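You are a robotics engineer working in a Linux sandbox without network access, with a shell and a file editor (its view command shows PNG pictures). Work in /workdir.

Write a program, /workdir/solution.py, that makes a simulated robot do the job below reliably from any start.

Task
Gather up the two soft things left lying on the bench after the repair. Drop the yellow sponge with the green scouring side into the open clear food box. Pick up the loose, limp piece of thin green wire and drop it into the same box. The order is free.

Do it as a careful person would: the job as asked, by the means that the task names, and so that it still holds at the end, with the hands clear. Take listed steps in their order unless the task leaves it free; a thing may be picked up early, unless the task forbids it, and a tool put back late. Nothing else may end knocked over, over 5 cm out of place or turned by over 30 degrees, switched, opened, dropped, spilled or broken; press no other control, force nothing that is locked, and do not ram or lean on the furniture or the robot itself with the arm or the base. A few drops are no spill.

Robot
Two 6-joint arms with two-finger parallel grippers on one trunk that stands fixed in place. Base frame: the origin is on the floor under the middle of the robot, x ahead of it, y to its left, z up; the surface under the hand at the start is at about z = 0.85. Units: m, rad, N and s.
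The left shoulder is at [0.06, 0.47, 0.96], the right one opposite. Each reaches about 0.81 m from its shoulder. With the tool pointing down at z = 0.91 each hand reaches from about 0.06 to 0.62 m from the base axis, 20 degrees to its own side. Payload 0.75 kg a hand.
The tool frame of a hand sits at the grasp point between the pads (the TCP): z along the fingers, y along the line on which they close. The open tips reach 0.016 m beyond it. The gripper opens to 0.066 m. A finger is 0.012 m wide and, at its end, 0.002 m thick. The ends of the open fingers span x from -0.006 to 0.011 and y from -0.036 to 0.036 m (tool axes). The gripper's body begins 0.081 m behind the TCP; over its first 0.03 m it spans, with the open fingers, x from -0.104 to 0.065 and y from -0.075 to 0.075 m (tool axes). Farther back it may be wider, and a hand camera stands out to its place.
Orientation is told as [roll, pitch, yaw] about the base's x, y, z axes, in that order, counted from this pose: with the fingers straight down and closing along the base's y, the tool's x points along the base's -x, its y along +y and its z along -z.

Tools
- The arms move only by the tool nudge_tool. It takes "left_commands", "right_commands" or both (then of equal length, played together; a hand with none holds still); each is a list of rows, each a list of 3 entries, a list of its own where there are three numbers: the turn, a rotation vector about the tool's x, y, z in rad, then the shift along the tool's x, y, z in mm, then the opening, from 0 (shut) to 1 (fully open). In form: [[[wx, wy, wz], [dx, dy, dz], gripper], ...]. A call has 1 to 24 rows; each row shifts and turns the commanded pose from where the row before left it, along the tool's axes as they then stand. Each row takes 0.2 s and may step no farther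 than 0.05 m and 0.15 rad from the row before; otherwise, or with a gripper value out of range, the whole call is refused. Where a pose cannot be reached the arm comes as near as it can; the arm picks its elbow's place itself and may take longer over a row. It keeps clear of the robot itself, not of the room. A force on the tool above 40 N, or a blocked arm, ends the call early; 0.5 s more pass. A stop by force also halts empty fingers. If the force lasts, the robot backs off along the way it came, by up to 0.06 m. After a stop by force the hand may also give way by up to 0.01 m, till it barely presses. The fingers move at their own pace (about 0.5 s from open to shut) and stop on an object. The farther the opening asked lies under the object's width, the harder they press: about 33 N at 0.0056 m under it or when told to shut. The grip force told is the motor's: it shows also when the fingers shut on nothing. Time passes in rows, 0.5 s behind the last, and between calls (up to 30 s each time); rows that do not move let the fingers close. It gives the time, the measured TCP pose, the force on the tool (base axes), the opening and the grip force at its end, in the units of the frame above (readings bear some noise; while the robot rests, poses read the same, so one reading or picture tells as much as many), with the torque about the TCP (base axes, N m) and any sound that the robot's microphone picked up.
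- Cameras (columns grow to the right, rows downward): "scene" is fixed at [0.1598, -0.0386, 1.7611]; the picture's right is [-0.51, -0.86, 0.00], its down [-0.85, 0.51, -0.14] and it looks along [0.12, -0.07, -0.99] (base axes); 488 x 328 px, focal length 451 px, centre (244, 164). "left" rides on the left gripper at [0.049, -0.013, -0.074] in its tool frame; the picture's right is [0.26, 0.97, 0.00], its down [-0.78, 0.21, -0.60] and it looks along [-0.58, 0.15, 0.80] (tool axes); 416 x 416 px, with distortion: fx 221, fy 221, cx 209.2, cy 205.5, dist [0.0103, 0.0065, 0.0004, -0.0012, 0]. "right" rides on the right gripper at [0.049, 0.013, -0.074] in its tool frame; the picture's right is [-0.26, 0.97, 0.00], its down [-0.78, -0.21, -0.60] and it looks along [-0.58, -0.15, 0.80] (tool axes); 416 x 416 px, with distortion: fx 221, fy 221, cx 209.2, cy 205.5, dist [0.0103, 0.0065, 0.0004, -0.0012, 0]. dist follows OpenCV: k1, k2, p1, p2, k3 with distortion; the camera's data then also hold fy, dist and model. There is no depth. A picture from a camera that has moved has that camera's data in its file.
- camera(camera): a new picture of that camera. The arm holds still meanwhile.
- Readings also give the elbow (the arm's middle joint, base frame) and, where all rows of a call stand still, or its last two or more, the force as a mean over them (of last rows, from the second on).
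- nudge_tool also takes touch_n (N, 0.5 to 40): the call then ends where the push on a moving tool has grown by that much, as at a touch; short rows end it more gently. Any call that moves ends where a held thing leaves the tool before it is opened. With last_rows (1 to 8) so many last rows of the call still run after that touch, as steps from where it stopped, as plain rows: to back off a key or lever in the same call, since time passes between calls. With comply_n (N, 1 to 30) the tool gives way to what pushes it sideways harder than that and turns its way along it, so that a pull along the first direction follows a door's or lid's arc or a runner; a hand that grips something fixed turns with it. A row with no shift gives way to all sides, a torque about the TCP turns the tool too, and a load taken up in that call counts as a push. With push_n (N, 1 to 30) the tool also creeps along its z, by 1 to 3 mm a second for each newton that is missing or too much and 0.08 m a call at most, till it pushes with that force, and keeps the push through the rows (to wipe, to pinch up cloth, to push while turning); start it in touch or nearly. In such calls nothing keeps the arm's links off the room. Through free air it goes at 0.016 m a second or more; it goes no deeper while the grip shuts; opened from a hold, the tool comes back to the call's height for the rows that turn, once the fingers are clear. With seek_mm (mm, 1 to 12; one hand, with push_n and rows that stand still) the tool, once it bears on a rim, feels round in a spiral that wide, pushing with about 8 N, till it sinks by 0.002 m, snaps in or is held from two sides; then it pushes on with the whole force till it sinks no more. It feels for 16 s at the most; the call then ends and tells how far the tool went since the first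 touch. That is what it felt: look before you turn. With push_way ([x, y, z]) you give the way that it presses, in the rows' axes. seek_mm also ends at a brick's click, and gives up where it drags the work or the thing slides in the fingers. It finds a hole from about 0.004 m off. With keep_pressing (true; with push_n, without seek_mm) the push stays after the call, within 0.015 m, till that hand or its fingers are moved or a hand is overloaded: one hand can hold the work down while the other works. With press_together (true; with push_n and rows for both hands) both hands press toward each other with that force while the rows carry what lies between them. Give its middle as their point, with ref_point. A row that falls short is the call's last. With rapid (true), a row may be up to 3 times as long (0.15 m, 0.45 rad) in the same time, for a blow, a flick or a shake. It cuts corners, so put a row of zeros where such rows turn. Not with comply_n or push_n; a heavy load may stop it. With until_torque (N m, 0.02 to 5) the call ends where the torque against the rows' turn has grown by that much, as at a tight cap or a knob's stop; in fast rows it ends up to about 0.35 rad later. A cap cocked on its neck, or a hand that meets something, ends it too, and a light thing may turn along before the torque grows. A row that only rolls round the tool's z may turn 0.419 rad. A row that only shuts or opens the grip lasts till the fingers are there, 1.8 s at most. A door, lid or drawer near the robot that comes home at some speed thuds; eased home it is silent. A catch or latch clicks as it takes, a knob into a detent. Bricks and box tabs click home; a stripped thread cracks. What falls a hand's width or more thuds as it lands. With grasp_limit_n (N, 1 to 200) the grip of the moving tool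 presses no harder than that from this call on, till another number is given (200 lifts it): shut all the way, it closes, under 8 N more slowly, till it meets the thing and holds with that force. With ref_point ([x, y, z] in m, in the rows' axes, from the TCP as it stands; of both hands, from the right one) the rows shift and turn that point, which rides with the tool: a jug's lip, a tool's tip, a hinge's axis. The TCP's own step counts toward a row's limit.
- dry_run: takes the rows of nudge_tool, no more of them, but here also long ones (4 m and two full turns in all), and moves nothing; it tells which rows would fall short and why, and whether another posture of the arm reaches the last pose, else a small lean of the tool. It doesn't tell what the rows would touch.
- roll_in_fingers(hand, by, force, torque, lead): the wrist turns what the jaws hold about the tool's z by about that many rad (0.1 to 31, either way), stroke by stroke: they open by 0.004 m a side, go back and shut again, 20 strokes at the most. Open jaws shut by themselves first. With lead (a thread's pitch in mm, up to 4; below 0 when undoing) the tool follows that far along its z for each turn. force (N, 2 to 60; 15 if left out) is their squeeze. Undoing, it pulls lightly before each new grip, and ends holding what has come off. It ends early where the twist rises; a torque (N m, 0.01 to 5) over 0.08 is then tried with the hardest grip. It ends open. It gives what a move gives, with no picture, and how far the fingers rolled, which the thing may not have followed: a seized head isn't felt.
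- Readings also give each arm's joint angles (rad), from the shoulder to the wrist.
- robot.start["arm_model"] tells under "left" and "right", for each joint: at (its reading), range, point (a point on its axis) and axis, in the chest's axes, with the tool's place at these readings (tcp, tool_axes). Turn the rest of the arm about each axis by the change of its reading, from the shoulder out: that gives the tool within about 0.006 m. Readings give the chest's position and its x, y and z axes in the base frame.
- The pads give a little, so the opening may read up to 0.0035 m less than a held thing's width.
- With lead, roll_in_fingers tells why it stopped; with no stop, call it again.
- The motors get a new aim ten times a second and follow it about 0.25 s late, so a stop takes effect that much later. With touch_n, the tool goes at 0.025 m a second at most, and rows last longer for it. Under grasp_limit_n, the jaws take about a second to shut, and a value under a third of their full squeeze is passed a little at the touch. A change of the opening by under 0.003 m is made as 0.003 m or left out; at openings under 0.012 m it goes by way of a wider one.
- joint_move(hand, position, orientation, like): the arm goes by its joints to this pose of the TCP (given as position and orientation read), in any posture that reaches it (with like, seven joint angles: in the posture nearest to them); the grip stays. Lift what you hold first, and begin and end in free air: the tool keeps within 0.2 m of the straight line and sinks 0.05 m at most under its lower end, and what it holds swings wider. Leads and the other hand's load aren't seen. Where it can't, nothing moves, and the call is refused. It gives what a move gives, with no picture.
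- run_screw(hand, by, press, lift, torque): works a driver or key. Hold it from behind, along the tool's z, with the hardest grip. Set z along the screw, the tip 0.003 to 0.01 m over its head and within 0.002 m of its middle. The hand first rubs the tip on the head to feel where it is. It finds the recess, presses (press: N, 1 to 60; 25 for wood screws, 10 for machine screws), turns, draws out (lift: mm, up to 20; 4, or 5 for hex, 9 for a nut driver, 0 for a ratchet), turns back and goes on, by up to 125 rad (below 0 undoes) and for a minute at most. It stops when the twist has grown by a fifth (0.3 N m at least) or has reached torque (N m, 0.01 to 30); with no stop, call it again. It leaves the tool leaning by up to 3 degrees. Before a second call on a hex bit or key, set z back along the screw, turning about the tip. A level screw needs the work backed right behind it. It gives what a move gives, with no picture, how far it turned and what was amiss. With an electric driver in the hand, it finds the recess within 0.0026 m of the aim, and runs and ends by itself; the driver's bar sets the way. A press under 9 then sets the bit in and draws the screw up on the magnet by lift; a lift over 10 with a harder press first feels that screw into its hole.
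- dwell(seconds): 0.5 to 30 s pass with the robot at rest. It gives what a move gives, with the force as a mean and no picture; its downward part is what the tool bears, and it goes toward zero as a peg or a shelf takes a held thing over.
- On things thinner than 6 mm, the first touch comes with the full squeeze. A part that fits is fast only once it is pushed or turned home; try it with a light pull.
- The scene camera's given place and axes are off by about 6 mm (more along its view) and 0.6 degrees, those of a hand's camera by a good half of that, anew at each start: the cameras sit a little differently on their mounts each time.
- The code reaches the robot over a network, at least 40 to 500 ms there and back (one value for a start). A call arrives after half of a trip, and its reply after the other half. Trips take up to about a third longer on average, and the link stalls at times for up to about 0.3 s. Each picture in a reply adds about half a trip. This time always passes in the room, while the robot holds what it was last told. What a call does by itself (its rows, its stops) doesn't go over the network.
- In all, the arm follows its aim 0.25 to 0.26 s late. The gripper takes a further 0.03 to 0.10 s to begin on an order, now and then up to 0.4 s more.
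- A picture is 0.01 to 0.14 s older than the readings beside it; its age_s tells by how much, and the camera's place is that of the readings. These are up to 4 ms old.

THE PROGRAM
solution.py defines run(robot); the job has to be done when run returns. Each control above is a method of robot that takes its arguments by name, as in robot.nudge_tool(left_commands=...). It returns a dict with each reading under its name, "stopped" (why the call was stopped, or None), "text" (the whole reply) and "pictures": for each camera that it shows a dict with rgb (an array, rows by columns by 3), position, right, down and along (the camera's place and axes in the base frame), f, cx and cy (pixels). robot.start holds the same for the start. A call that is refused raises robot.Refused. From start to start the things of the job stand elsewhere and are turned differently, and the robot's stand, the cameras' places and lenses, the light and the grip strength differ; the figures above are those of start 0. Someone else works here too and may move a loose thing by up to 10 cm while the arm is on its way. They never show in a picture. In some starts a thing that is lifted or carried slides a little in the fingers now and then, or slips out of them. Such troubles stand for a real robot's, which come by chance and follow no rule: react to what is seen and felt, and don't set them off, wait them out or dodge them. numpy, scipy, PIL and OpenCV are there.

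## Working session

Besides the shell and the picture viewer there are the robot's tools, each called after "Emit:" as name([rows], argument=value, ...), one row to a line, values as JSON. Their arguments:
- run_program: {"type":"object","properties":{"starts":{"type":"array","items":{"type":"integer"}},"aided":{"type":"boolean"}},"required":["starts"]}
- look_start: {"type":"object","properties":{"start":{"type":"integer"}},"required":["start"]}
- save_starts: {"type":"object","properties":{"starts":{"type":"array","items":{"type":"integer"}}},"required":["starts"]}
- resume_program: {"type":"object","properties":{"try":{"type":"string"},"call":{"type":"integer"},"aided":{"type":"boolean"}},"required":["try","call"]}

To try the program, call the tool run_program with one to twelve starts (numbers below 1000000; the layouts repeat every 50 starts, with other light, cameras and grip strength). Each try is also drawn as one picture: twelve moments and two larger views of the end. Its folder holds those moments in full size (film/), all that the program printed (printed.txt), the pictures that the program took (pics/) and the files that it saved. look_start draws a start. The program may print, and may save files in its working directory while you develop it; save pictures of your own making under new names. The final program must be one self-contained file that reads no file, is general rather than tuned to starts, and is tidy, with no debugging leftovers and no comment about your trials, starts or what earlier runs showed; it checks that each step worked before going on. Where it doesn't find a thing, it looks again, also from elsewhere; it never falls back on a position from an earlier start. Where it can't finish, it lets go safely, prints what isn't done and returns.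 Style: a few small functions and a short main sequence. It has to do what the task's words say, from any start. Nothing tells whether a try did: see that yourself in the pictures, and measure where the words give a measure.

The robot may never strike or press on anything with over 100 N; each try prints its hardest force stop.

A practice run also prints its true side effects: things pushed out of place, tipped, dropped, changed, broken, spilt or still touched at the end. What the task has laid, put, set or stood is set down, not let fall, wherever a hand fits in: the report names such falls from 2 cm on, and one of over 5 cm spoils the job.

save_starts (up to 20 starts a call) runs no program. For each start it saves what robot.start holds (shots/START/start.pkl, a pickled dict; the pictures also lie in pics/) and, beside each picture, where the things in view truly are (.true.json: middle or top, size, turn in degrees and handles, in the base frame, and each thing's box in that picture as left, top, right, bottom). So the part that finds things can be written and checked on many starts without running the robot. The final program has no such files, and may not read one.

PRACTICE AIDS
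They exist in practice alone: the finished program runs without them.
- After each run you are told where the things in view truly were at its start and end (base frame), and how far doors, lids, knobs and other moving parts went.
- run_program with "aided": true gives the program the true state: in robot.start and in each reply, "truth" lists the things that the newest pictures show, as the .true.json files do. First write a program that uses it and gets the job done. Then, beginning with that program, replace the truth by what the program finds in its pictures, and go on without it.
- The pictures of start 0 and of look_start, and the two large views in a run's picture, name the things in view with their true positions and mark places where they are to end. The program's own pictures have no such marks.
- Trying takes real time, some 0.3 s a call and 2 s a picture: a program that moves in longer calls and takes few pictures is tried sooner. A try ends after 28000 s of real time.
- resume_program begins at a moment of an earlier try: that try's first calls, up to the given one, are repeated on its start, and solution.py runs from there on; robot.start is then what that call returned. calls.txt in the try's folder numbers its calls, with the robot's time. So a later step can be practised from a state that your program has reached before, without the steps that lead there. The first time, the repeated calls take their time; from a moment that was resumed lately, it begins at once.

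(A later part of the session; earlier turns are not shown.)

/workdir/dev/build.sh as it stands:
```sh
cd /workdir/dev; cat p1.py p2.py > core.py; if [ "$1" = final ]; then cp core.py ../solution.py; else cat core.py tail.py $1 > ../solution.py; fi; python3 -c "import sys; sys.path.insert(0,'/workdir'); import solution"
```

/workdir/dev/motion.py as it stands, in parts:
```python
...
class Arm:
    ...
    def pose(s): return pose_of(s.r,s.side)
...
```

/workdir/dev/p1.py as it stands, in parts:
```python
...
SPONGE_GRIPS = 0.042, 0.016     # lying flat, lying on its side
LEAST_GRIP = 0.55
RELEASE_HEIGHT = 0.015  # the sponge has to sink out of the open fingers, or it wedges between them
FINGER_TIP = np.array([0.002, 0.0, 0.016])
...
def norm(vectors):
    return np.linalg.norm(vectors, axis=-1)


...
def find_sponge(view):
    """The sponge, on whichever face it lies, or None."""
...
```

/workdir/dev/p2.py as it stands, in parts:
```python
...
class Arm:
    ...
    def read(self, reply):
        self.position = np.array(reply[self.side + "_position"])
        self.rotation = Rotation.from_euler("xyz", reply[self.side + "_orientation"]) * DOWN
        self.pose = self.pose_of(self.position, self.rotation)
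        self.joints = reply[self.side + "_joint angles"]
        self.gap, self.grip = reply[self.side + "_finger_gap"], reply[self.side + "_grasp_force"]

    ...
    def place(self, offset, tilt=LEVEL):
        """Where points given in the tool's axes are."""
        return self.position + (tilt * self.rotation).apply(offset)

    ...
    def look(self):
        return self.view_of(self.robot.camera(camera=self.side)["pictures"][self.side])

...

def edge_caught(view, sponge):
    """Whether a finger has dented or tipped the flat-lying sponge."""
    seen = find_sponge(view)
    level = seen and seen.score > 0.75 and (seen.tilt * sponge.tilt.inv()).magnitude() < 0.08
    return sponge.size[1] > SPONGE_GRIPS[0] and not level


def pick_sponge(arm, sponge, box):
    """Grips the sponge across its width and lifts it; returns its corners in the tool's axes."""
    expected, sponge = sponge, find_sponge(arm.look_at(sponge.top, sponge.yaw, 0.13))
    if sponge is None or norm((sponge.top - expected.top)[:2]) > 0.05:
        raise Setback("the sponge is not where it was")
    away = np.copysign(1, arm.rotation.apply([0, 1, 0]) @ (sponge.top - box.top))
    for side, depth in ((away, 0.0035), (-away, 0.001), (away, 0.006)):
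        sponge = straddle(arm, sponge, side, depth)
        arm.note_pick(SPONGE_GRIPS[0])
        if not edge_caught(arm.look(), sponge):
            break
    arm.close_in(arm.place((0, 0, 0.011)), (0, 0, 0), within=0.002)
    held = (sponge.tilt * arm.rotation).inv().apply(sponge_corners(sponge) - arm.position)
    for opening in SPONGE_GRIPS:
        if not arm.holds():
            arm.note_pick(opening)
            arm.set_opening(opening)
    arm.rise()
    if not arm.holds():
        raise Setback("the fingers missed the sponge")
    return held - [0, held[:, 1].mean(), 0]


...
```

Emit:
run_program(starts=[9,16,17], aided=true)

```text
start 9: the program ran to its end; ended at 412 s after 334 calls; force stops 0; side effects: none; picture: runs/031_start9/film.png
truly, at the start (base frame, m): sponge middle [0.421, -0.337, 0.866]; food box middle [0.381, 0.115, 0.88], turned -81.0 degrees; green wire middle [0.563, -0.118, 0.851]; throttle slider middle [0.637, -0.492, 0.892], slid to -0.0 (shut 0.0, open 0.04); transmitter power switch middle [0.645, -0.538, 0.892], slid to 0.0 (shut 0.0, open 0.012)
truly, at the end (base frame, m): sponge middle [0.376, -0.043, 0.866]; food box middle [0.381, 0.115, 0.88], turned -81.0 degrees; green wire middle [0.563, -0.118, 0.851]
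truly, parts that move: throttle slider slides from 0 (shut) to 40 (open) mm: -0 at the start, -0 to -0 on the way, -0 at the end; transmitter power switch slides from 0 (shut) to 12 (open) mm: 0 at the start, 0 to 0 on the way, 0 at the end; steering wheel turns from 0 (shut) to 90 (open) degrees: 45 at the start, 45 to 45 on the way, 45 at the end; front left wheel turns from 0 (shut) to 360 (open) degrees: -0 at the start, -0 to -0 on the way, -0 at the end; servo lead turns from 0 (shut) to 50 (open) degrees: 0 at the start, 0 to 0 on the way, 0 at the end; front right wheel turns from 0 (shut) to 360 (open) degrees: 0 at the start, 0 to 0 on the way, 0 at the end; suspension arm turns from 0 (shut) to 7 (open) degrees: -0 at the start, -0 to -0 on the way, -0 at the end; servo lead turns from 0 (shut) to 50 (open) degrees: -0 at the start, -0 to -0 on the way, -0 at the end

start 16: the program ran to its end; ended at 535 s after 426 calls; force stops 0; side effects: none; picture: runs/031_start16/film.png
truly, at the start (base frame, m): sponge middle [0.562, -0.335, 0.866]; food box middle [0.518, 0.024, 0.88], turned -172.0 degrees; green wire middle [0.563, -0.218, 0.851]
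truly, at the end (base frame, m): sponge middle [0.407, -0.089, 0.866]; food box middle [0.518, 0.024, 0.88], turned -172.0 degrees; green wire middle [0.563, -0.218, 0.851]
truly, parts that move: servo lead turns from 0 (shut) to 50 (open) degrees: -0 at the start, -0 to -0 on the way, -0 at the end; front left wheel turns from 0 (shut) to 360 (open) degrees: -0 at the start, -0 to -0 on the way, -0 at the end; transmitter power switch slides from 0 (shut) to 12 (open) mm: 0 at the start, 0 to 0 on the way, 0 at the end; suspension arm turns from 0 (shut) to 7 (open) degrees: -0 at the start, -0 to -0 on the way, -0 at the end; rear left wheel turns from 0 (shut) to 360 (open) degrees: -0 at the start, -0 to -0 on the way, -0 at the end; steering wheel turns from 0 (shut) to 90 (open) degrees: 45 at the start, 45 to 45 on the way, 45 at the end; motor fan turns from 0 (shut) to 360 (open) degrees: -0 at the start, -0 to -0 on the way, -0 at the end; suspension arm turns from 0 (shut) to 7 (open) degrees: -0 at the start, -0 to -0 on the way, -0 at the end

start 17: the program ran to its end; ended at 411 s after 353 calls; force stops 0; side effects: none; picture: runs/031_start17/film.png
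truly, at the start (base frame, m): sponge middle [0.332, -0.184, 0.866]; food box middle [0.391, 0.098, 0.88], turned -14.0 degrees; green wire middle [0.513, -0.118, 0.851]
truly, at the end (base frame, m): sponge middle [0.346, -0.04, 0.866]; food box middle [0.464, 0.14, 0.88], turned -14.0 degrees; green wire middle [0.513, -0.118, 0.851]; throttle slider middle [0.587, -0.492, 0.892], slid to -0.0 (shut 0.0, open 0.04); transmitter power switch middle [0.595, -0.538, 0.892], slid to 0.0 (shut 0.0, open 0.012); steering wheel middle [0.607, -0.6, 0.894], turned to 45.0 degrees (shut 0.0, open 90.0)
truly, parts that move: throttle slider slides from 0 (shut) to 40 (open) mm: -0 at the start, -0 to -0 on the way, -0 at the end; transmitter power switch slides from 0 (shut) to 12 (open) mm: 0 at the start, 0 to 0 on the way, 0 at the end; steering wheel turns from 0 (shut) to 90 (open) degrees: 45 at the start, 45 to 45 on the way, 45 at the end; front left wheel turns from 0 (shut) to 360 (open) degrees: -0 at the start, -0 to -0 on the way, -0 at the end; servo lead turns from 0 (shut) to 50 (open) degrees: -0 at the start, -0 to -0 on the way, -0 at the end; servo lead turns from 0 (shut) to 50 (open) degrees: 0 at the start, 0 to 0 on the way, 0 at the end; suspension arm turns from 0 (shut) to 7 (open) degrees: -0 at the start, -0 to -0 on the way, -0 at the end; servo lead turns from 0 (shut) to 50 (open) degrees: -0 at the start, -0 to -0 on the way, -0 at the end
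```

```bash
cd /workdir; for s in 9 16 17; do echo == $s; cat runs/031_start$s/res.txt; done
```

```text
== 9
r4 p9 (4,-4>5,-4>16,7 t0,0) t0 40/6.3 h13 sk19 end4 t0
r9 p9 (4,-2>6,-3>15,6 t0,0) t0 43/5.7 h13 sk19 end1 t0
r15 p12 (4,-5>5,-6>14,2 t0,0) t0 42/5.7 h15 sk19 end4 t0
r20 p9 (4,-3>6,-4>15,5 t0,0) t0 41/6.1 h14 sk18 end3 t0
r25 p10 (4,-5>6,-5>16,4 t0,0) t0 41/5.3 h15 sk17 end7 t0
r30 p9 (6,0>6,-2>14,6 t0,0) t0 41/5.7 h13 sk19 end4 t0
r35 p10 (4,-4>5,-5>15,5 t0,0) t0 42/6.1 h14 sk18 end4 t0
r40 p10 (4,-4>5,-6>14,4 t0,0) t0 42/5.0 h14 sk18 end3 t0
l45 p15 (3,-3>5,-4>13,5 t0,0) t0 40/6.3 h11 sk22 end4 t0
r51 p10 (3,-5>4,-5>14,4 t0,0) t0 41/5.8 h16 sk25 end7 t0
l56 p16 (4,-3>6,-3>13,4 t0,0) t0 40/6.0 h13 sk22 end3 t0
r62 p10 (7,-0>7,-2>16,7 t0,0) t0 40/6.3 h13 sk25 end23 t0
== 16
r4 p10 (2,-3>2,-5>13,6 t0,0) t0 40/6.3 h11 sk23 end2 t0
r9 p10 (2,-7>6,-4>13,3 t0,0) t0 40/6.4 h11 sk19 end3 t0
r14 p14 (3,-7>4,-8>12,-0 t0,0) t0 42/5.0 h14 sk19 end21 t0
r19 p11 (1,-5>3,-5>13,4 t0,0) t0 43/5.9 h11 sk24 WEDGED end13 t0
r27 p11 (2,-4>4,-4>12,3 t0,0) t0 40/5.8 h13 sk18 end5 t0
r32 p11 (1,-6>3,-6>12,3 t0,0) t0 43/6.0 h9 sk18 end14 t0
r37 p12 (1,-5>3,-5>16,7 t0,0) t0 40/6.2 h9 sk18 end25 t0
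r42 p13 (1,-5>2,-6>12,4 t0,0) t0 40/6.0 h12 sk19 end4 t0
l53 p31 (3,-3>5,-3>15,6 t0,0)(1,-4>4,-4>14,7 t0,0)(7,-0>7,-2>14,5 t0,0) t0 42/4.5 h18 sk22 end1 t0
r59 p6 (2,-5>3,-7>14,4 t0,0) t0 40/5.6 h11 sk18 end3 t0
l70 p30 (9,2>10,1>13,4 t0,0)(1,-5>2,-6>14,6 t0,0)(8,1>10,2>17,8 t0,0) t0 40/5.7 h14 sk23 end6 t0
r76 p5 (3,-4>6,-3>15,5 t0,0) t0 42/5.2 h12 sk18 end4 t0
== 17
r4 p10 (3,-4>4,-4>15,6 t0,0) t0 44/5.8 h11 sk18 end2 t0
r9 p9 (3,-4>4,-4>14,5 t0,0) t0 43/5.4 h12 sk18 end6 t0
r14 p11 (4,-5>4,-6>14,2 t0,0) t0 43/5.2 h13 sk19 end2 t0
r19 p11 (3,-6>5,-5>13,3 t0,0) t0 43/5.3 h14 sk18 end7 t0
r24 p9 (3,-5>4,-6>14,4 t0,0) t0 43/5.4 h11 sk19 WEDGED end38 t0
r31 p11 (2,-6>4,-6>13,3 t0,0) t0 41/5.9 h12 sk19 end8 t0
r36 p11 (4,-3>5,-4>13,3 t0,0) t0 43/4.9 h13 sk19 end32 t0
r41 p11 (3,-5>6,-4>14,3 t0,0) t0 43/5.5 h13 sk19 end5 t0
l46 p12 (2,-5>4,-5>11,2 t0,0) t0 41/6.1 h11 sk23 WEDGED end13 t0
r53 p8 (4,-3>6,-3>14,5 t0,0) t0 43/5.4 h13 sk20 end12 t0
l58 p15 (1,-7>4,-6>13,3 t0,0) t0 43/4.8 h12 sk23 WEDGED end41 t0
r65 p13 (3,-6>3,-7>14,3 t0,0) t0 41/5.7 h12 sk20 end5 t0
```

```bash
cd /workdir/dev; python3 - <<'E'
s=open('p2.py').read()
a=s.index('def edge_caught'); b=s.index('def pick_sponge')
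s=s[:a]+'''def edge_caught(arm, sponge):
    """Whether a finger is seen to dent or tip the flat-lying sponge; a far leaning hand cannot tell."""
    if sponge.size[1] < SPONGE_GRIPS[0] or norm(arm.pose[4:]) > 0.4:
        return False
    seen = find_sponge(arm.look())
    return seen is None or seen.score < 0.75 or (seen.tilt * sponge.tilt.inv()).magnitude() > 0.08


'''+s[b:]
s=s.replace("edge_caught(arm.look(), sponge)","edge_caught(arm, sponge)").replace("arm.place((0, 0, 0.011))","arm.place((0, 0, 0.013))")
open('p2.py','w').write(s)
s=open('p1.py').read().replace("RELEASE_HEIGHT = 0.015 ","RELEASE_HEIGHT = 0.019 "); open('p1.py','w').write(s)
s=open('summ.py').read()
s=s.replace("        if re.match(r'\\s+moved_box top',l): ev.append(f'[{t}] moved')\n","        if 'PIC' in l and 'edge_caught' in l: ev.append('e')\n        if 'PIC' in l and 'deliver' in l: ev.append('g')\n        if 'work_on_bench<empty' in l: ev.append(f'[{t}] strip')\n        if 'return_to_pick' in l: ev.append('back')\n        if 'PIC' in l and 'search' in l: ev.append('s')\n")
open('summ.py','w').write(s)
E
sh build.sh
```

```text
(no output)
```

Emit:
run_program(starts=[0,4,9,17,25,53], aided=true)

```text
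start 0: the program ran to its end; ended at 103 s after 72 calls; force stops 0; side effects: none; picture: runs/032_start0/film.png
truly, at the start (base frame, m): sponge middle [0.412, -0.216, 0.866]; food box middle [0.344, -0.074, 0.88], turned -15.0 degrees; green wire middle [0.513, -0.168, 0.851]
truly, at the end (base frame, m): sponge middle [0.349, -0.076, 0.873]; food box middle [0.344, -0.074, 0.88], turned -15.0 degrees; throttle slider middle [0.587, -0.542, 0.892], slid to -0.0 (shut 0.0, open 0.04); transmitter power switch middle [0.595, -0.588, 0.892], slid to 0.0 (shut 0.0, open 0.012); steering wheel middle [0.607, -0.65, 0.894], turned to 45.0 degrees (shut 0.0, open 90.0)
truly, parts that move: steering wheel turns from 0 (shut) to 90 (open) degrees: 45 at the start, 45 to 45 on the way, 45 at the end; front left wheel turns from 0 (shut) to 360 (open) degrees: -0 at the start, -0 to -0 on the way, -0 at the end; suspension arm turns from 0 (shut) to 7 (open) degrees: -0 at the start, -0 to -0 on the way, -0 at the end; servo lead turns from 0 (shut) to 50 (open) degrees: -0 at the start, -0 to -0 on the way, -0 at the end; servo lead turns from 0 (shut) to 50 (open) degrees: 0 at the start, 0 to 0 on the way, 0 at the end; suspension arm turns from 0 (shut) to 7 (open) degrees: -0 at the start, -0 to -0 on the way, -0 at the end; servo lead turns from 0 (shut) to 50 (open) degrees: -0 at the start, -0 to -0 on the way, -0 at the end; steering knuckle turns from 0 (shut) to 16 (open) degrees: 0 at the start, 0 to 0 on the way, 0 at the end

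start 4: the program ran to its end; ended at 203 s after 160 calls; force stops 0; side effects: none; picture: runs/032_start4/film.png
truly, at the start (base frame, m): sponge middle [0.326, -0.251, 0.866]; food box middle [0.46, 0.059, 0.88], turned 150.0 degrees; green wire middle [0.513, -0.068, 0.851]
truly, at the end (base frame, m): sponge middle [0.468, 0.054, 0.871]; food box middle [0.46, 0.059, 0.88], turned 150.0 degrees; green wire middle [0.458, 0.085, 0.855]; transmitter power switch middle [0.595, -0.488, 0.892], slid to 0.0 (shut 0.0, open 0.012); steering wheel middle [0.607, -0.55, 0.894], turned to 45.0 degrees (shut 0.0, open 90.0); throttle slider middle [0.587, -0.442, 0.892], slid to -0.0 (shut 0.0, open 0.04); marker cone middle [0.605, -0.655, 0.871], turned -90.0 degrees
truly, parts that move: steering wheel turns from 0 (shut) to 90 (open) degrees: 45 at the start, 45 to 45 on the way, 45 at the end; front left wheel turns from 0 (shut) to 360 (open) degrees: -0 at the start, -0 to -0 on the way, -0 at the end; servo lead turns from 0 (shut) to 50 (open) degrees: -0 at the start, -0 to -0 on the way, -0 at the end; servo lead turns from 0 (shut) to 50 (open) degrees: 0 at the start, 0 to 0 on the way, 0 at the end; suspension arm turns from 0 (shut) to 7 (open) degrees: -0 at the start, -0 to -0 on the way, -0 at the end; rear left wheel turns from 0 (shut) to 360 (open) degrees: -0 at the start, -0 to -0 on the way, -0 at the end; motor fan turns from 0 (shut) to 360 (open) degrees: -0 at the start, -0 to -0 on the way, -0 at the end; steering knuckle turns from 0 (shut) to 16 (open) degrees: 0 at the start, 0 to 0 on the way, 0 at the end

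start 9: the program ran to its end; ended at 160 s after 122 calls; force stops 0; side effects: none; picture: runs/032_start9/film.png
truly, at the start (base frame, m): sponge middle [0.421, -0.337, 0.866]; food box middle [0.381, 0.115, 0.88], turned -81.0 degrees; green wire middle [0.563, -0.118, 0.851]; throttle slider middle [0.637, -0.492, 0.892], slid to -0.0 (shut 0.0, open 0.04); transmitter power switch middle [0.645, -0.538, 0.892], slid to 0.0 (shut 0.0, open 0.012)
truly, at the end (base frame, m): sponge middle [0.379, 0.124, 0.873]; food box middle [0.382, 0.115, 0.88], turned -81.0 degrees; green wire middle [0.379, 0.142, 0.859]
truly, parts that move: throttle slider slides from 0 (shut) to 40 (open) mm: -0 at the start, -0 to -0 on the way, -0 at the end; transmitter power switch slides from 0 (shut) to 12 (open) mm: 0 at the start, 0 to 0 on the way, 0 at the end; front left wheel turns from 0 (shut) to 360 (open) degrees: -0 at the start, -0 to -0 on the way, -0 at the end; front right wheel turns from 0 (shut) to 360 (open) degrees: 0 at the start, 0 to 0 on the way, 0 at the end; pickup wheel turns from 0 (shut) to 360 (open) degrees: -0 at the start, -0 to -0 on the way, -0 at the end; servo lead turns from 0 (shut) to 50 (open) degrees: -0 at the start, -0 to -0 on the way, -0 at the end; servo lead turns from 0 (shut) to 50 (open) degrees: 0 at the start, 0 to 0 on the way, 0 at the end; suspension arm turns from 0 (shut) to 7 (open) degrees: -0 at the start, -0 to -0 on the way, -0 at the end

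start 17: the program ran to its end; ended at 161 s after 129 calls; force stops 0; side effects: none; picture: runs/032_start17/film.png
truly, at the start (base frame, m): sponge middle [0.332, -0.184, 0.866]; food box middle [0.391, 0.098, 0.88], turned -14.0 degrees; green wire middle [0.513, -0.118, 0.851]
truly, at the end (base frame, m): sponge middle [0.39, 0.095, 0.872]; food box middle [0.39, 0.095, 0.88], turned -13.0 degrees; green wire middle [0.373, 0.082, 0.855]; throttle slider middle [0.587, -0.492, 0.892], slid to -0.0 (shut 0.0, open 0.04); transmitter power switch middle [0.595, -0.538, 0.892], slid to 0.0 (shut 0.0, open 0.012); steering wheel middle [0.607, -0.6, 0.894], turned to 45.0 degrees (shut 0.0, open 90.0)
truly, parts that move: throttle slider slides from 0 (shut) to 40 (open) mm: -0 at the start, -0 to -0 on the way, -0 at the end; transmitter power switch slides from 0 (shut) to 12 (open) mm: 0 at the start, 0 to 0 on the way, 0 at the end; steering wheel turns from 0 (shut) to 90 (open) degrees: 45 at the start, 45 to 45 on the way, 45 at the end; front left wheel turns from 0 (shut) to 360 (open) degrees: -0 at the start, -0 to -0 on the way, -0 at the end; servo lead turns from 0 (shut) to 50 (open) degrees: -0 at the start, -0 to -0 on the way, -0 at the end; servo lead turns from 0 (shut) to 50 (open) degrees: 0 at the start, 0 to 0 on the way, 0 at the end; suspension arm turns from 0 (shut) to 7 (open) degrees: -0 at the start, -0 to -0 on the way, -0 at the end; motor fan turns from 0 (shut) to 360 (open) degrees: -0 at the start, -0 to -0 on the way, -0 at the end

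start 25: the program ran to its end; ended at 200 s after 127 calls; force stops 0; side effects: none; picture: runs/032_start25/film.png
truly, at the start (base frame, m): sponge middle [0.392, -0.321, 0.866]; food box middle [0.514, 0.012, 0.88], turned -179.0 degrees; green wire middle [0.563, -0.168, 0.851]
truly, at the end (base frame, m): sponge middle [0.523, 0.011, 0.872]; food box middle [0.514, 0.012, 0.88], turned -179.0 degrees; throttle slider middle [0.637, -0.542, 0.892], slid to -0.0 (shut 0.0, open 0.04)
truly, parts that move: front left wheel turns from 0 (shut) to 360 (open) degrees: -0 at the start, -0 to -0 on the way, -0 at the end; suspension arm turns from 0 (shut) to 7 (open) degrees: -0 at the start, -0 to -0 on the way, -0 at the end; servo lead turns from 0 (shut) to 50 (open) degrees: -0 at the start, -0 to -0 on the way, -0 at the end; steering knuckle turns from 0 (shut) to 16 (open) degrees: 0 at the start, 0 to 0 on the way, 0 at the end; front right wheel turns from 0 (shut) to 360 (open) degrees: 0 at the start, 0 to 0 on the way, 0 at the end; pickup wheel turns from 0 (shut) to 360 (open) degrees: -0 at the start, -0 to -0 on the way, -0 at the end; servo lead turns from 0 (shut) to 50 (open) degrees: -0 at the start, -0 to -0 on the way, -0 at the end; servo lead turns from 0 (shut) to 50 (open) degrees: 0 at the start, 0 to 0 on the way, 0 at the end

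start 53: the program ran to its end; ended at 90 s after 71 calls; force stops 0; side effects: none; picture: runs/032_start53/film.png
truly, at the start (base frame, m): sponge middle [0.478, -0.358, 0.866]; food box middle [0.436, -0.038, 0.88], turned 5.0 degrees; green wire middle [0.513, -0.168, 0.851]; front left wheel middle [0.687, -0.102, 0.88], turned to -0.0 degrees (shut 0.0, open 360.0)
truly, at the end (base frame, m): sponge middle [0.438, -0.037, 0.872]; food box middle [0.436, -0.038, 0.88], turned 5.0 degrees; throttle slider middle [0.587, -0.542, 0.892], slid to -0.0 (shut 0.0, open 0.04); transmitter power switch middle [0.595, -0.588, 0.892], slid to 0.0 (shut 0.0, open 0.012); steering wheel middle [0.607, -0.65, 0.894], turned to 45.0 degrees (shut 0.0, open 90.0)
truly, parts that move: front left wheel turns from 0 (shut) to 360 (open) degrees: -0 at the start, -0 to -0 on the way, -0 at the end; throttle slider slides from 0 (shut) to 40 (open) mm: -0 at the start, -0 to -0 on the way, -0 at the end; transmitter power switch slides from 0 (shut) to 12 (open) mm: 0 at the start, 0 to 0 on the way, 0 at the end; steering wheel turns from 0 (shut) to 90 (open) degrees: 45 at the start, 45 to 45 on the way, 45 at the end; suspension arm turns from 0 (shut) to 7 (open) degrees: -0 at the start, -0 to -0 on the way, -0 at the end; servo lead turns from 0 (shut) to 50 (open) degrees: -0 at the start, -0 to -0 on the way, -0 at the end; servo lead turns from 0 (shut) to 50 (open) degrees: 0 at the start, 0 to 0 on the way, 0 at the end; steering knuckle turns from 0 (shut) to 16 (open) degrees: 0 at the start, 0 to 0 on the way, 0 at the end
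```

```bash
cd /workdir/dev; python3 summ.py 032
```

```text
032_start0 t=102.6 g[-15, 2, 9] s[5, -1, 23] | g Win e g Sin
032_start4 t=203.3 g[15, -22, 5] s[-9, 0, 21] | [23.1] relay [360. -30. 850.] g back back [79.8] strip g Win e [148.3] relay [360. -30. 850.] e g Sin
032_start9 t=160.0 g[-27, 1, 9] s[-9, -2, 23] | [22.9] relay [390. -25. 850.] g Win e [100.0] relay [390. -25. 850.] e g Sin
032_start17 t=161.2 g[-14, -16, 5] s[0, 0, 22] | [24.3] relay [345. -35. 850.] g Win e [96.7] relay [345. -35. 850.] e g g g Sin
032_start25 t=199.1 g[24, -18, 5] s[-9, 1, 22] | g back back [60.0] strip back [76.0] strip back [92.2] strip g Win e g Sin
032_start53 t=89.8 g[-4, 7, 5] s[2, 1, 22] | g Win e g Sin
```

```bash
cd /workdir; grep -n "" runs/032_start25/notes.txt | sed -n 14,120p | cut -d: -f2- | cut -c1-130 | grep -v "TRUE food\|TRUE sponge" | head -90
```

```text
8 t17.4 r look_at<pick_wire [ 521.2 -186.8  980. ] [ 0 -3 41] Fz -9.4 gap 0.066 0.1  
9 PIC 2 right look_at<pick_wire
     find_wire n176 mid[ 559 -164  850] span113
10 t19.4 r pick_wire<fetch [ 552.8 -161.7  903.7] [-2 -6 40] Fz -2.7 gap 0.0158 0.1  
11 PIC 3 right pick_wire<fetch
     find_wire n181 mid[ 563 -168  850] span113
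12 t20.9 r close_in<pick_wire [ 561.9 -158.4  891.7] [-3 -9 40] Fz 6.0 gap 0.0158 0.0  
13 t22.0 r close_in<pick_wire [ 560.2 -160.8  883.4] [-3 -8 40] Fz 5.6 gap 0.0158 0.0  
14 t22.9 r close_in<pick_wire [ 557.9 -161.9  879.1] [-3 -7 40] Fz 5.7 gap 0.0158 0.0  
15 PIC 4 right pick_wire<fetch
     find_wire n172 mid[ 564 -170  850] span112
16 t24.2 r close_in<pick_wire [ 558.6 -163.3  877.7] [-4 -7 41] Fz 5.2 gap 0.0158 0.0  
17 t26.8 r work_on_bench<pick_wire [ 560.7 -162.   868. ] [-4 -8 41] Fz 11.1 gap 0.0158 0.1  
18 t30.1 r set_opening<work_on_bench [ 559.6 -160.   867. ] [-4 -8 40] Fz 8.1 gap 0.0 26.2  
      TRUE green wire (0.56, -0.164, 0.855) 0.87
19 t32.7 r rise<pick_wire [ 561.  -161.4  964.9] [  0 -13  40] Fz -8.9 gap 0.0 26.3  
      TRUE green wire (0.564, -0.166, 0.941) 0.948
20 PIC 5 right colour_at_tips<pick_wire
     colour_at_tips [ True  True]
21 t36.9 r carry<deliver [ 503.     8.1 1012.3] [ 18 -35  -5] Fz -6.0 gap 0.0 26.0  
      TRUE green wire (0.509, 0.012, 0.993) 1.019
22 PIC 6 scene look_from_above<deliver
      TRUE green wire (0.51, 0.012, 0.993) 1.019
     refine_box top[507  14 908] yaw1.7 tilt[0. 0.] h60 s0.71
23 t38.6 r close_in<drop_in [ 500.6   18.7 1001.7] [ 21 -35  -6] Fz 7.9 gap 0.0 26.1  
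      TRUE green wire (0.507, 0.022, 0.982) 1.008
24 t39.7 r close_in<drop_in [500.7  16.8 992. ] [ 20 -35  -6] Fz 6.0 gap 0.0 26.4  
      TRUE green wire (0.508, 0.019, 0.973) 0.999
25 t40.7 r close_in<drop_in [500.7  15.5 988.5] [ 19 -35  -6] Fz 3.5 gap 0.0 25.8  
      TRUE green wire (0.508, 0.018, 0.969) 0.995
26 t42.3 r close_in<drop_in [498.9  14.2 944.2] [ 19 -34  -6] Fz 7.0 gap 0.0 26.2  
      TRUE green wire (0.505, 0.018, 0.925) 0.95
27 t43.4 r close_in<drop_in [499.7  15.9 934.9] [ 19 -35  -6] Fz 7.0 gap 0.0 26.3  
      TRUE green wire (0.506, 0.02, 0.916) 0.941
28 t44.4 r close_in<drop_in [500.6  15.2 931.1] [ 20 -35  -6] Fz 4.8 gap 0.0 25.8  
      TRUE green wire (0.507, 0.02, 0.912) 0.938
29 t46.3 r set_opening<drop_in [501.1  15.1 930.9] [ 20 -35  -6] Fz 2.9 gap 0.028 0.0  
      TRUE green wire (0.504, 0.011, 0.913) 0.947
30 t47.9 r rise<empty_hand [500.9  14.7 970.7] [ 17 -34  -4] Fz -7.8 gap 0.028 0.1  
      TRUE green wire (0.502, 0.007, 0.956) 0.987
31 PIC 7 right colour_at_tips<load_clings
      TRUE green wire (0.502, 0.007, 0.956) 0.989
     colour_at_tips [ True False]
32 t50.0 r load_clings<empty_hand [ 546.1   15.7 1018.9] [ 19 -54  -5] Fz -4.6 gap 0.028 0.1  
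      TRUE green wire (0.551, 0.011, 1.008) 1.052
33 PIC 8 right colour_at_tips<load_clings
      TRUE green wire (0.551, 0.011, 1.009) 1.052
     colour_at_tips [ True False]
34 t51.9 r load_clings<empty_hand [501.5  15.8 973.8] [ 18 -35  -5] Fz -3.4 gap 0.028 0.1  
      TRUE green wire (0.503, 0.009, 0.958) 0.99
35 t54.7 r return_to_pick<empty_hand [ 560.4 -161.2  989.2] [  0 -16  40] Fz -9.3 gap 0.028 0.0  
      TRUE green wire (0.571, -0.174, 0.976) 0.986
36 t57.4 r return_to_pick<empty_hand [ 560.4 -164.7  885.3] [-4 -7 41] Fz 0.1 gap 0.028 0.0  
      TRUE green wire (0.57, -0.179, 0.874) 0.89
37 t60.0 r work_on_bench<empty_hand [ 565.  -161.2  868.7] [-4 -7 41] Fz 12.2 gap 0.028 0.1  
      TRUE green wire (0.574, -0.175, 0.858) 0.873
38 t62.1 r set_opening<work_on_bench [ 562.2 -156.2  867. ] [-4 -7 41] Fz 7.4 gap 0.0 30.3  
      TRUE green wire (0.567, -0.167, 0.856) 0.87
39 t64.3 r set_opening<work_on_bench [ 570.  -166.6  868.7] [-5 -8 40] Fz 6.4 gap 0.0275 0.0  
      TRUE green wire (0.586, -0.186, 0.856) 0.865
40 t66.8 r rise<empty_hand [ 564.9 -160.8  964.9] [  1 -14  40] Fz -3.0 gap 0.028 0.1  
      TRUE green wire (0.581, -0.179, 0.948) 0.952
41 PIC 9 right colour_at_tips<load_clings
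      TRUE green wire (0.581, -0.178, 0.95) 0.953
     colour_at_tips [ True False]
42 t68.8 r load_clings<empty_hand [ 627.5 -160.1  995.2] [-14 -29  46] Fz -5.3 gap 0.028 0.1  
      TRUE green wire (0.647, -0.175, 0.987) 1.001
43 PIC 10 right colour_at_tips<load_clings
      TRUE green wire (0.648, -0.175, 0.988) 1.002
     colour_at_tips [ True False]
44 t70.8 r load_clings<empty_hand [ 566.6 -161.1  969.9] [  0 -15  40] Fz -8.9 gap 0.028 0.1  
      TRUE green wire (0.583, -0.178, 0.953) 0.957
45 t73.5 r return_to_pick<empty_hand [ 556.7 -157.8  887.4] [-4 -7 40] Fz 0.8 gap 0.028 0.0  
      TRUE green wire (0.573, -0.177, 0.873) 0.882
46 t76.0 r work_on_bench<empty_hand [ 559.9 -155.1  868.7] [-4 -7 41] Fz 11.2 gap 0.028 0.2  
      TRUE green wire (0.576, -0.175, 0.855) 0.864
47 t78.2 r set_opening<work_on_bench [ 558.9 -151.8  867.3] [-4 -8 41] Fz 10.6 gap 0.0 26.2  
      TRUE green wire (0.563, -0.16, 0.854) 0.865
48 t80.3 r set_opening<work_on_bench [ 567.3 -162.3  869. ] [-5 -8 40] Fz 9.4 gap 0.0272 0.1  
      TRUE green wire (0.582, -0.178, 0.857) 0.869
49 t82.9 r rise<empty_hand [ 560.3 -153.7  963.3] [  0 -14  40] Fz -9.1 gap 0.028 0.0  
      TRUE green wire (0.575, -0.167, 0.94) 0.947
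50 PIC 11 right colour_at_tips<load_clings
     colour_at_tips [ True False]
51 t84.8 r load_clings<empty_hand [ 624.6 -153.8  990.8] [-14 -29  46] Fz 1.7 gap 0.028 0.2  
      TRUE green wire (0.634, -0.162, 0.966) 0.979
52 PIC 12 right colour_at_tips<load_clings
      TRUE green wire (0.634, -0.162, 0.966) 0.98
     colour_at_tips [ True  True]
53 t86.9 r load_clings<empty_hand [ 563.3 -155.9  967.9] [  0 -15  40] Fz -0.5 gap 0.028 0.2  
```

Emit:
run_program(starts=[51,52,55,56,57,58,60,61,62,63,64,65], aided=true)

```text
start 51: the program ran to its end; ended at 105 s after 77 calls; force stops 0; side effects: none; picture: runs/033_start51/film.png
truly, at the start (base frame, m): sponge middle [0.394, -0.33, 0.866]; food box middle [0.381, -0.017, 0.88], turned 140.0 degrees; green wire middle [0.513, -0.218, 0.851]
truly, at the end (base frame, m): sponge middle [0.373, -0.022, 0.871]; food box middle [0.375, -0.025, 0.88], turned 139.0 degrees; throttle slider middle [0.587, -0.592, 0.892], slid to -0.0 (shut 0.0, open 0.04); transmitter power switch middle [0.595, -0.638, 0.892], slid to 0.0 (shut 0.0, open 0.012); steering wheel middle [0.607, -0.7, 0.894], turned to 45.0 degrees (shut 0.0, open 90.0)
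truly, parts that move: throttle slider slides from 0 (shut) to 40 (open) mm: -0 at the start, -0 to -0 on the way, -0 at the end; transmitter power switch slides from 0 (shut) to 12 (open) mm: 0 at the start, 0 to 0 on the way, 0 at the end; steering wheel turns from 0 (shut) to 90 (open) degrees: 45 at the start, 45 to 45 on the way, 45 at the end; front left wheel turns from 0 (shut) to 360 (open) degrees: -0 at the start, -0 to -0 on the way, -0 at the end; suspension arm turns from 0 (shut) to 7 (open) degrees: -0 at the start, -0 to -0 on the way, -0 at the end; steering knuckle turns from 0 (shut) to 16 (open) degrees: 0 at the start, 0 to 0 on the way, 0 at the end; servo lead turns from 0 (shut) to 50 (open) degrees: -0 at the start, -0 to -0 on the way, -0 at the end; front right wheel turns from 0 (shut) to 360 (open) degrees: 0 at the start, 0 to 0 on the way, 0 at the end

start 52: the program ran to its end; ended at 115 s after 91 calls; force stops 0; side effects: none; picture: runs/033_start52/film.png
truly, at the start (base frame, m): sponge middle [0.357, -0.137, 0.866]; food box middle [0.471, 0.025, 0.88], turned 51.0 degrees; green wire middle [0.563, -0.118, 0.851]
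truly, at the end (base frame, m): sponge middle [0.477, 0.033, 0.871]; food box middle [0.471, 0.025, 0.88], turned 51.0 degrees
truly, parts that move: front left wheel turns from 0 (shut) to 360 (open) degrees: -0 at the start, -0 to -0 on the way, -0 at the end; suspension arm turns from 0 (shut) to 7 (open) degrees: -0 at the start, -0 to -0 on the way, -0 at the end; servo lead turns from 0 (shut) to 50 (open) degrees: -0 at the start, -0 to -0 on the way, -0 at the end; steering knuckle turns from 0 (shut) to 16 (open) degrees: 0 at the start, 0 to 0 on the way, 0 at the end; front right wheel turns from 0 (shut) to 360 (open) degrees: 0 at the start, 0 to 0 on the way, 0 at the end; pickup wheel turns from 0 (shut) to 360 (open) degrees: -0 at the start, -0 to -0 on the way, -0 at the end; suspension arm turns from 0 (shut) to 7 (open) degrees: -0 at the start, -0 to -0 on the way, -0 at the end; motor fan turns from 0 (shut) to 360 (open) degrees: -0 at the start, -0 to -0 on the way, -0 at the end

start 55: the program ran to its end; ended at 94 s after 69 calls; force stops 0; side effects: none; picture: runs/033_start55/film.png
truly, at the start (base frame, m): sponge middle [0.426, -0.361, 0.866]; food box middle [0.385, -0.027, 0.88], turned -146.0 degrees; green wire middle [0.513, -0.218, 0.851]
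truly, at the end (base frame, m): sponge middle [0.386, -0.03, 0.872]; food box middle [0.385, -0.029, 0.88], turned -146.0 degrees; throttle slider middle [0.587, -0.592, 0.892], slid to -0.0 (shut 0.0, open 0.04); transmitter power switch middle [0.595, -0.638, 0.892], slid to 0.0 (shut 0.0, open 0.012); spare shock absorber middle [0.605, 0.637, 0.856], turned -78.0 degrees; steering wheel middle [0.607, -0.7, 0.894], turned to 45.0 degrees (shut 0.0, open 90.0)
truly, parts that move: front left wheel turns from 0 (shut) to 360 (open) degrees: -0 at the start, -0 to -0 on the way, -0 at the end; suspension arm turns from 0 (shut) to 7 (open) degrees: -0 at the start, -0 to -0 on the way, -0 at the end; suspension arm turns from 0 (shut) to 7 (open) degrees: -0 at the start, -0 to -0 on the way, -0 at the end; servo lead turns from 0 (shut) to 50 (open) degrees: -0 at the start, -0 to -0 on the way, -0 at the end; servo lead turns from 0 (shut) to 50 (open) degrees: 0 at the start, 0 to 0 on the way, 0 at the end; steering knuckle turns from 0 (shut) to 16 (open) degrees: 0 at the start, 0 to 0 on the way, 0 at the end; front right wheel turns from 0 (shut) to 360 (open) degrees: 0 at the start, 0 to 0 on the way, 0 at the end; pickup wheel turns from 0 (shut) to 360 (open) degrees: -0 at the start, -0 to -0 on the way, -0 at the end

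start 56: the program ran to its end; ended at 160 s after 111 calls; force stops 0; side effects: none; picture: runs/033_start56/film.png
truly, at the start (base frame, m): sponge middle [0.486, -0.276, 0.866]; food box middle [0.427, 0.036, 0.88], turned -153.0 degrees; green wire middle [0.563, -0.168, 0.851]
truly, at the end (base frame, m): sponge middle [0.435, 0.037, 0.874]; food box middle [0.427, 0.036, 0.88], turned -152.0 degrees; throttle slider middle [0.637, -0.542, 0.892], slid to -0.0 (shut 0.0, open 0.04)
truly, parts that move: front left wheel turns from 0 (shut) to 360 (open) degrees: -0 at the start, -0 to -0 on the way, -0 at the end; suspension arm turns from 0 (shut) to 7 (open) degrees: -0 at the start, -0 to -0 on the way, -0 at the end; servo lead turns from 0 (shut) to 50 (open) degrees: -0 at the start, -0 to -0 on the way, -0 at the end; suspension arm turns from 0 (shut) to 7 (open) degrees: -0 at the start, -0 to -0 on the way, -0 at the end; steering knuckle turns from 0 (shut) to 16 (open) degrees: 0 at the start, 0 to 0 on the way, 0 at the end; front right wheel turns from 0 (shut) to 360 (open) degrees: 0 at the start, 0 to 0 on the way, 0 at the end; rear left wheel turns from 0 (shut) to 360 (open) degrees: -0 at the start, -0 to -0 on the way, -0 at the end; battery strap turns from 180 (shut) to 0 (open) degrees: -0 at the start, -0 to -0 on the way, -0 at the end

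start 57: the program ran to its end; ended at 155 s after 116 calls; force stops 0; side effects: none; picture: runs/033_start57/film.png
truly, at the start (base frame, m): sponge middle [0.471, -0.352, 0.866]; food box middle [0.443, -0.02, 0.88], turned 74.0 degrees; green wire middle [0.563, -0.218, 0.851]
truly, at the end (base frame, m): sponge middle [0.439, -0.014, 0.872]; food box middle [0.437, -0.019, 0.88], turned 74.0 degrees; throttle slider middle [0.637, -0.592, 0.892], slid to -0.0 (shut 0.0, open 0.04)
truly, parts that move: front left wheel turns from 0 (shut) to 360 (open) degrees: -0 at the start, -0 to -0 on the way, -0 at the end; steering knuckle turns from 0 (shut) to 16 (open) degrees: 0 at the start, 0 to 0 on the way, 0 at the end; suspension arm turns from 0 (shut) to 7 (open) degrees: -0 at the start, -0 to -0 on the way, -0 at the end; servo lead turns from 0 (shut) to 50 (open) degrees: -0 at the start, -0 to -0 on the way, -0 at the end; servo lead turns from 0 (shut) to 50 (open) degrees: 0 at the start, 0 to 0 on the way, 0 at the end; steering knuckle turns from 0 (shut) to 16 (open) degrees: 0 at the start, 0 to 0 on the way, 0 at the end; front right wheel turns from 0 (shut) to 360 (open) degrees: 0 at the start, 0 to 0 on the way, 0 at the end; pickup wheel turns from 0 (shut) to 360 (open) degrees: -0 at the start, -0 to -0 on the way, -0 at the end

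start 58: the program ran to its end; ended at 104 s after 68 calls; force stops 0; side effects: none; picture: runs/033_start58/film.png
truly, at the start (base frame, m): sponge middle [0.402, -0.213, 0.866]; food box middle [0.373, 0.035, 0.88], turned 124.0 degrees; green wire middle [0.513, -0.118, 0.851]
truly, at the end (base frame, m): sponge middle [0.37, 0.041, 0.872]; food box middle [0.373, 0.035, 0.88], turned 124.0 degrees; throttle slider middle [0.587, -0.492, 0.892], slid to -0.0 (shut 0.0, open 0.04); transmitter power switch middle [0.595, -0.538, 0.892], slid to 0.0 (shut 0.0, open 0.012); steering wheel middle [0.607, -0.6, 0.894], turned to 45.0 degrees (shut 0.0, open 90.0); used cable tie middle [0.581, 0.663, 0.852], turned -70.0 degrees
truly, parts that move: front left wheel turns from 0 (shut) to 360 (open) degrees: -0 at the start, -0 to -0 on the way, -0 at the end; suspension arm turns from 0 (shut) to 7 (open) degrees: -0 at the start, -0 to -0 on the way, -0 at the end; servo lead turns from 0 (shut) to 50 (open) degrees: -0 at the start, -0 to -0 on the way, -0 at the end; servo lead turns from 0 (shut) to 50 (open) degrees: 0 at the start, 0 to 0 on the way, 0 at the end; steering knuckle turns from 0 (shut) to 16 (open) degrees: 0 at the start, 0 to 0 on the way, 0 at the end; front right wheel turns from 0 (shut) to 360 (open) degrees: 0 at the start, 0 to 0 on the way, 0 at the end; pickup wheel turns from 0 (shut) to 360 (open) degrees: -0 at the start, -0 to -0 on the way, -0 at the end; suspension arm turns from 0 (shut) to 7 (open) degrees: -0 at the start, -0 to -0 on the way, -0 at the end

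start 60: the program ran to its end; ended at 106 s after 73 calls; force stops 0; side effects: none; picture: runs/033_start60/film.png
truly, at the start (base frame, m): sponge middle [0.368, -0.311, 0.866]; food box middle [0.375, 0.056, 0.88], turned 32.0 degrees; green wire middle [0.513, -0.118, 0.851]
truly, at the end (base frame, m): sponge middle [0.383, 0.06, 0.872]; food box middle [0.375, 0.056, 0.88], turned 32.0 degrees; green wire middle [0.356, 0.071, 0.855]; throttle slider middle [0.587, -0.492, 0.892], slid to -0.0 (shut 0.0, open 0.04); transmitter power switch middle [0.595, -0.538, 0.892], slid to 0.0 (shut 0.0, open 0.012); steering wheel middle [0.607, -0.6, 0.894], turned to 45.0 degrees (shut 0.0, open 90.0)
truly, parts that move: throttle slider slides from 0 (shut) to 40 (open) mm: -0 at the start, -0 to -0 on the way, -0 at the end; steering wheel turns from 0 (shut) to 90 (open) degrees: 45 at the start, 45 to 45 on the way, 45 at the end; front left wheel turns from 0 (shut) to 360 (open) degrees: -0 at the start, -0 to -0 on the way, -0 at the end; suspension arm turns from 0 (shut) to 7 (open) degrees: -0 at the start, -0 to -0 on the way, -0 at the end; servo lead turns from 0 (shut) to 50 (open) degrees: -0 at the start, -0 to -0 on the way, -0 at the end; servo lead turns from 0 (shut) to 50 (open) degrees: 0 at the start, 0 to 0 on the way, 0 at the end; suspension arm turns from 0 (shut) to 7 (open) degrees: -0 at the start, -0 to -0 on the way, -0 at the end; servo lead turns from 0 (shut) to 50 (open) degrees: -0 at the start, -0 to -0 on the way, 0 at the end

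start 61: the program ran to its end; ended at 87 s after 73 calls; force stops 0; side effects: none; picture: runs/033_start61/film.png
truly, at the start (base frame, m): sponge middle [0.498, -0.34, 0.866]; food box middle [0.381, -0.115, 0.88], turned -89.0 degrees; green wire middle [0.513, -0.218, 0.851]; front left wheel middle [0.687, -0.152, 0.88], turned to -0.0 degrees (shut 0.0, open 360.0)
truly, at the end (base frame, m): sponge middle [0.374, -0.116, 0.872]; food box middle [0.374, -0.116, 0.88], turned -89.0 degrees; throttle slider middle [0.587, -0.592, 0.892], slid to -0.0 (shut 0.0, open 0.04); transmitter power switch middle [0.595, -0.638, 0.892], slid to 0.0 (shut 0.0, open 0.012); spare shock absorber middle [0.605, 0.637, 0.856], turned -78.0 degrees; steering wheel middle [0.607, -0.7, 0.894], turned to 45.0 degrees (shut 0.0, open 90.0)
truly, parts that move: front left wheel turns from 0 (shut) to 360 (open) degrees: -0 at the start, -0 to -0 on the way, -0 at the end; steering wheel turns from 0 (shut) to 90 (open) degrees: 45 at the start, 45 to 45 on the way, 45 at the end; throttle slider slides from 0 (shut) to 40 (open) mm: -0 at the start, -0 to -0 on the way, -0 at the end; suspension arm turns from 0 (shut) to 7 (open) degrees: -0 at the start, -0 to -0 on the way, -0 at the end; servo lead turns from 0 (shut) to 50 (open) degrees: -0 at the start, -0 to -0 on the way, -0 at the end; servo lead turns from 0 (shut) to 50 (open) degrees: 0 at the start, 0 to 0 on the way, 0 at the end; servo lead turns from 0 (shut) to 50 (open) degrees: -0 at the start, -0 to -0 on the way, -0 at the end; suspension arm turns from 0 (shut) to 7 (open) degrees: -0 at the start, -0 to -0 on the way, -0 at the end

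start 62: the program ran to its end; ended at 1615 s after 847 calls; force stops 1, the hardest at 40 N; side effects: food box was pushed out of place; food box is still touched; sponge is still touched; picture: runs/033_start62/film.png
truly, at the start (base frame, m): sponge middle [0.448, -0.282, 0.866]; food box middle [0.351, -0.019, 0.88], turned -124.0 degrees; green wire middle [0.463, -0.168, 0.851]
truly, at the end (base frame, m): sponge middle [0.256, -0.554, 1.068]; food box middle [0.243, -0.559, 1.078], turned -163.0 degrees; green wire middle [0.27, -0.081, 0.852]; throttle slider middle [0.537, -0.542, 0.892], slid to -0.0 (shut 0.0, open 0.04); transmitter power switch middle [0.545, -0.588, 0.892], slid to 0.0 (shut 0.0, open 0.012); steering wheel middle [0.557, -0.65, 0.894], turned to 45.0 degrees (shut 0.0, open 90.0); radio transmitter middle [0.596, -0.6, 0.893], turned -90.0 degrees; marker cone middle [0.555, -0.755, 0.871], turned -90.0 degrees
truly, parts that move: throttle slider slides from 0 (shut) to 40 (open) mm: -0 at the start, -0 to -0 on the way, -0 at the end; transmitter power switch slides from 0 (shut) to 12 (open) mm: 0 at the start, 0 to 0 on the way, 0 at the end; steering wheel turns from 0 (shut) to 90 (open) degrees: 45 at the start, 45 to 45 on the way, 45 at the end; front left wheel turns from 0 (shut) to 360 (open) degrees: -0 at the start, -0 to -0 on the way, -0 at the end; suspension arm turns from 0 (shut) to 7 (open) degrees: -0 at the start, -0 to -0 on the way, -0 at the end; servo lead turns from 0 (shut) to 50 (open) degrees: -0 at the start, -0 to -0 on the way, -0 at the end; servo lead turns from 0 (shut) to 50 (open) degrees: 0 at the start, 0 to 0 on the way, 0 at the end; steering knuckle turns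 from 0 (shut) to 16 (open) degrees: 0 at the start, 0 to 0 on the way, 0 at the end

start 63: the program ran to its end; ended at 92 s after 69 calls; force stops 0; side effects: none; picture: runs/033_start63/film.png
truly, at the start (base frame, m): sponge middle [0.396, -0.332, 0.866]; food box middle [0.369, 0.021, 0.88], turned -90.0 degrees; green wire middle [0.513, -0.168, 0.851]
truly, at the end (base frame, m): sponge middle [0.368, 0.024, 0.872]; food box middle [0.368, 0.021, 0.88], turned -91.0 degrees; throttle slider middle [0.587, -0.542, 0.892], slid to -0.0 (shut 0.0, open 0.04); transmitter power switch middle [0.595, -0.588, 0.892], slid to 0.0 (shut 0.0, open 0.012); steering wheel middle [0.607, -0.65, 0.894], turned to 45.0 degrees (shut 0.0, open 90.0)
truly, parts that move: transmitter power switch slides from 0 (shut) to 12 (open) mm: 0 at the start, 0 to 0 on the way, 0 at the end; steering wheel turns from 0 (shut) to 90 (open) degrees: 45 at the start, 45 to 45 on the way, 45 at the end; front left wheel turns from 0 (shut) to 360 (open) degrees: -0 at the start, -0 to -0 on the way, -0 at the end; suspension arm turns from 0 (shut) to 7 (open) degrees: -0 at the start, -0 to -0 on the way, -0 at the end; servo lead turns from 0 (shut) to 50 (open) degrees: -0 at the start, -0 to -0 on the way, -0 at the end; steering knuckle turns from 0 (shut) to 16 (open) degrees: 0 at the start, 0 to 0 on the way, 0 at the end; front right wheel turns from 0 (shut) to 360 (open) degrees: 0 at the start, 0 to 0 on the way, 0 at the end; pickup wheel turns from 0 (shut) to 360 (open) degrees: -0 at the start, -0 to -0 on the way, -0 at the end

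start 64: the program ran to its end; ended at 107 s after 69 calls; force stops 0; side effects: none; picture: runs/033_start64/film.png
truly, at the start (base frame, m): sponge middle [0.321, -0.31, 0.866]; food box middle [0.379, -0.036, 0.88], turned -148.0 degrees; green wire middle [0.513, -0.168, 0.851]; front left wheel middle [0.687, -0.102, 0.88], turned to -0.0 degrees (shut 0.0, open 360.0)
truly, at the end (base frame, m): sponge middle [0.384, -0.03, 0.872]; food box middle [0.379, -0.036, 0.88], turned -149.0 degrees; throttle slider middle [0.587, -0.542, 0.892], slid to -0.0 (shut 0.0, open 0.04); transmitter power switch middle [0.595, -0.588, 0.892], slid to 0.0 (shut 0.0, open 0.012); steering wheel middle [0.607, -0.65, 0.894], turned to 45.0 degrees (shut 0.0, open 90.0)
truly, parts that move: front left wheel turns from 0 (shut) to 360 (open) degrees: -0 at the start, -0 to -0 on the way, -0 at the end; suspension arm turns from 0 (shut) to 7 (open) degrees: -0 at the start, -0 to -0 on the way, -0 at the end; servo lead turns from 0 (shut) to 50 (open) degrees: -0 at the start, -0 to -0 on the way, -0 at the end; servo lead turns from 0 (shut) to 50 (open) degrees: 0 at the start, 0 to 0 on the way, 0 at the end; steering knuckle turns from 0 (shut) to 16 (open) degrees: 0 at the start, 0 to 0 on the way, 0 at the end; front right wheel turns from 0 (shut) to 360 (open) degrees: 0 at the start, 0 to 0 on the way, 0 at the end; rear left wheel turns from 0 (shut) to 360 (open) degrees: -0 at the start, -0 to -0 on the way, -0 at the end; battery strap turns from 180 (shut) to 0 (open) degrees: -0 at the start, -0 to -0 on the way, -0 at the end

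start 65: the program ran to its end; ended at 92 s after 69 calls; force stops 0; side effects: none; picture: runs/033_start65/film.png
truly, at the start (base frame, m): sponge middle [0.318, -0.284, 0.866]; food box middle [0.389, -0.01, 0.88], turned -127.0 degrees; green wire middle [0.513, -0.118, 0.851]
truly, at the end (base frame, m): sponge middle [0.387, -0.004, 0.872]; food box middle [0.386, -0.008, 0.88], turned -128.0 degrees; throttle slider middle [0.587, -0.492, 0.892], slid to -0.0 (shut 0.0, open 0.04); transmitter power switch middle [0.595, -0.538, 0.892], slid to 0.0 (shut 0.0, open 0.012); steering wheel middle [0.607, -0.6, 0.894], turned to 45.0 degrees (shut 0.0, open 90.0)
truly, parts that move: steering wheel turns from 0 (shut) to 90 (open) degrees: 45 at the start, 45 to 45 on the way, 45 at the end; front left wheel turns from 0 (shut) to 360 (open) degrees: -0 at the start, -0 to -0 on the way, -0 at the end; suspension arm turns from 0 (shut) to 7 (open) degrees: -0 at the start, -0 to -0 on the way, -0 at the end; servo lead turns from 0 (shut) to 50 (open) degrees: -0 at the start, -0 to -0 on the way, -0 at the end; steering knuckle turns from 0 (shut) to 16 (open) degrees: 0 at the start, 0 to 0 on the way, 0 at the end; front right wheel turns from 0 (shut) to 360 (open) degrees: 0 at the start, 0 to 0 on the way, 0 at the end; suspension arm turns from 0 (shut) to 7 (open) degrees: -0 at the start, -0 to -0 on the way, -0 at the end; motor fan turns from 0 (shut) to 360 (open) degrees: -0 at the start, -0 to -0 on the way, -0 at the end
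```

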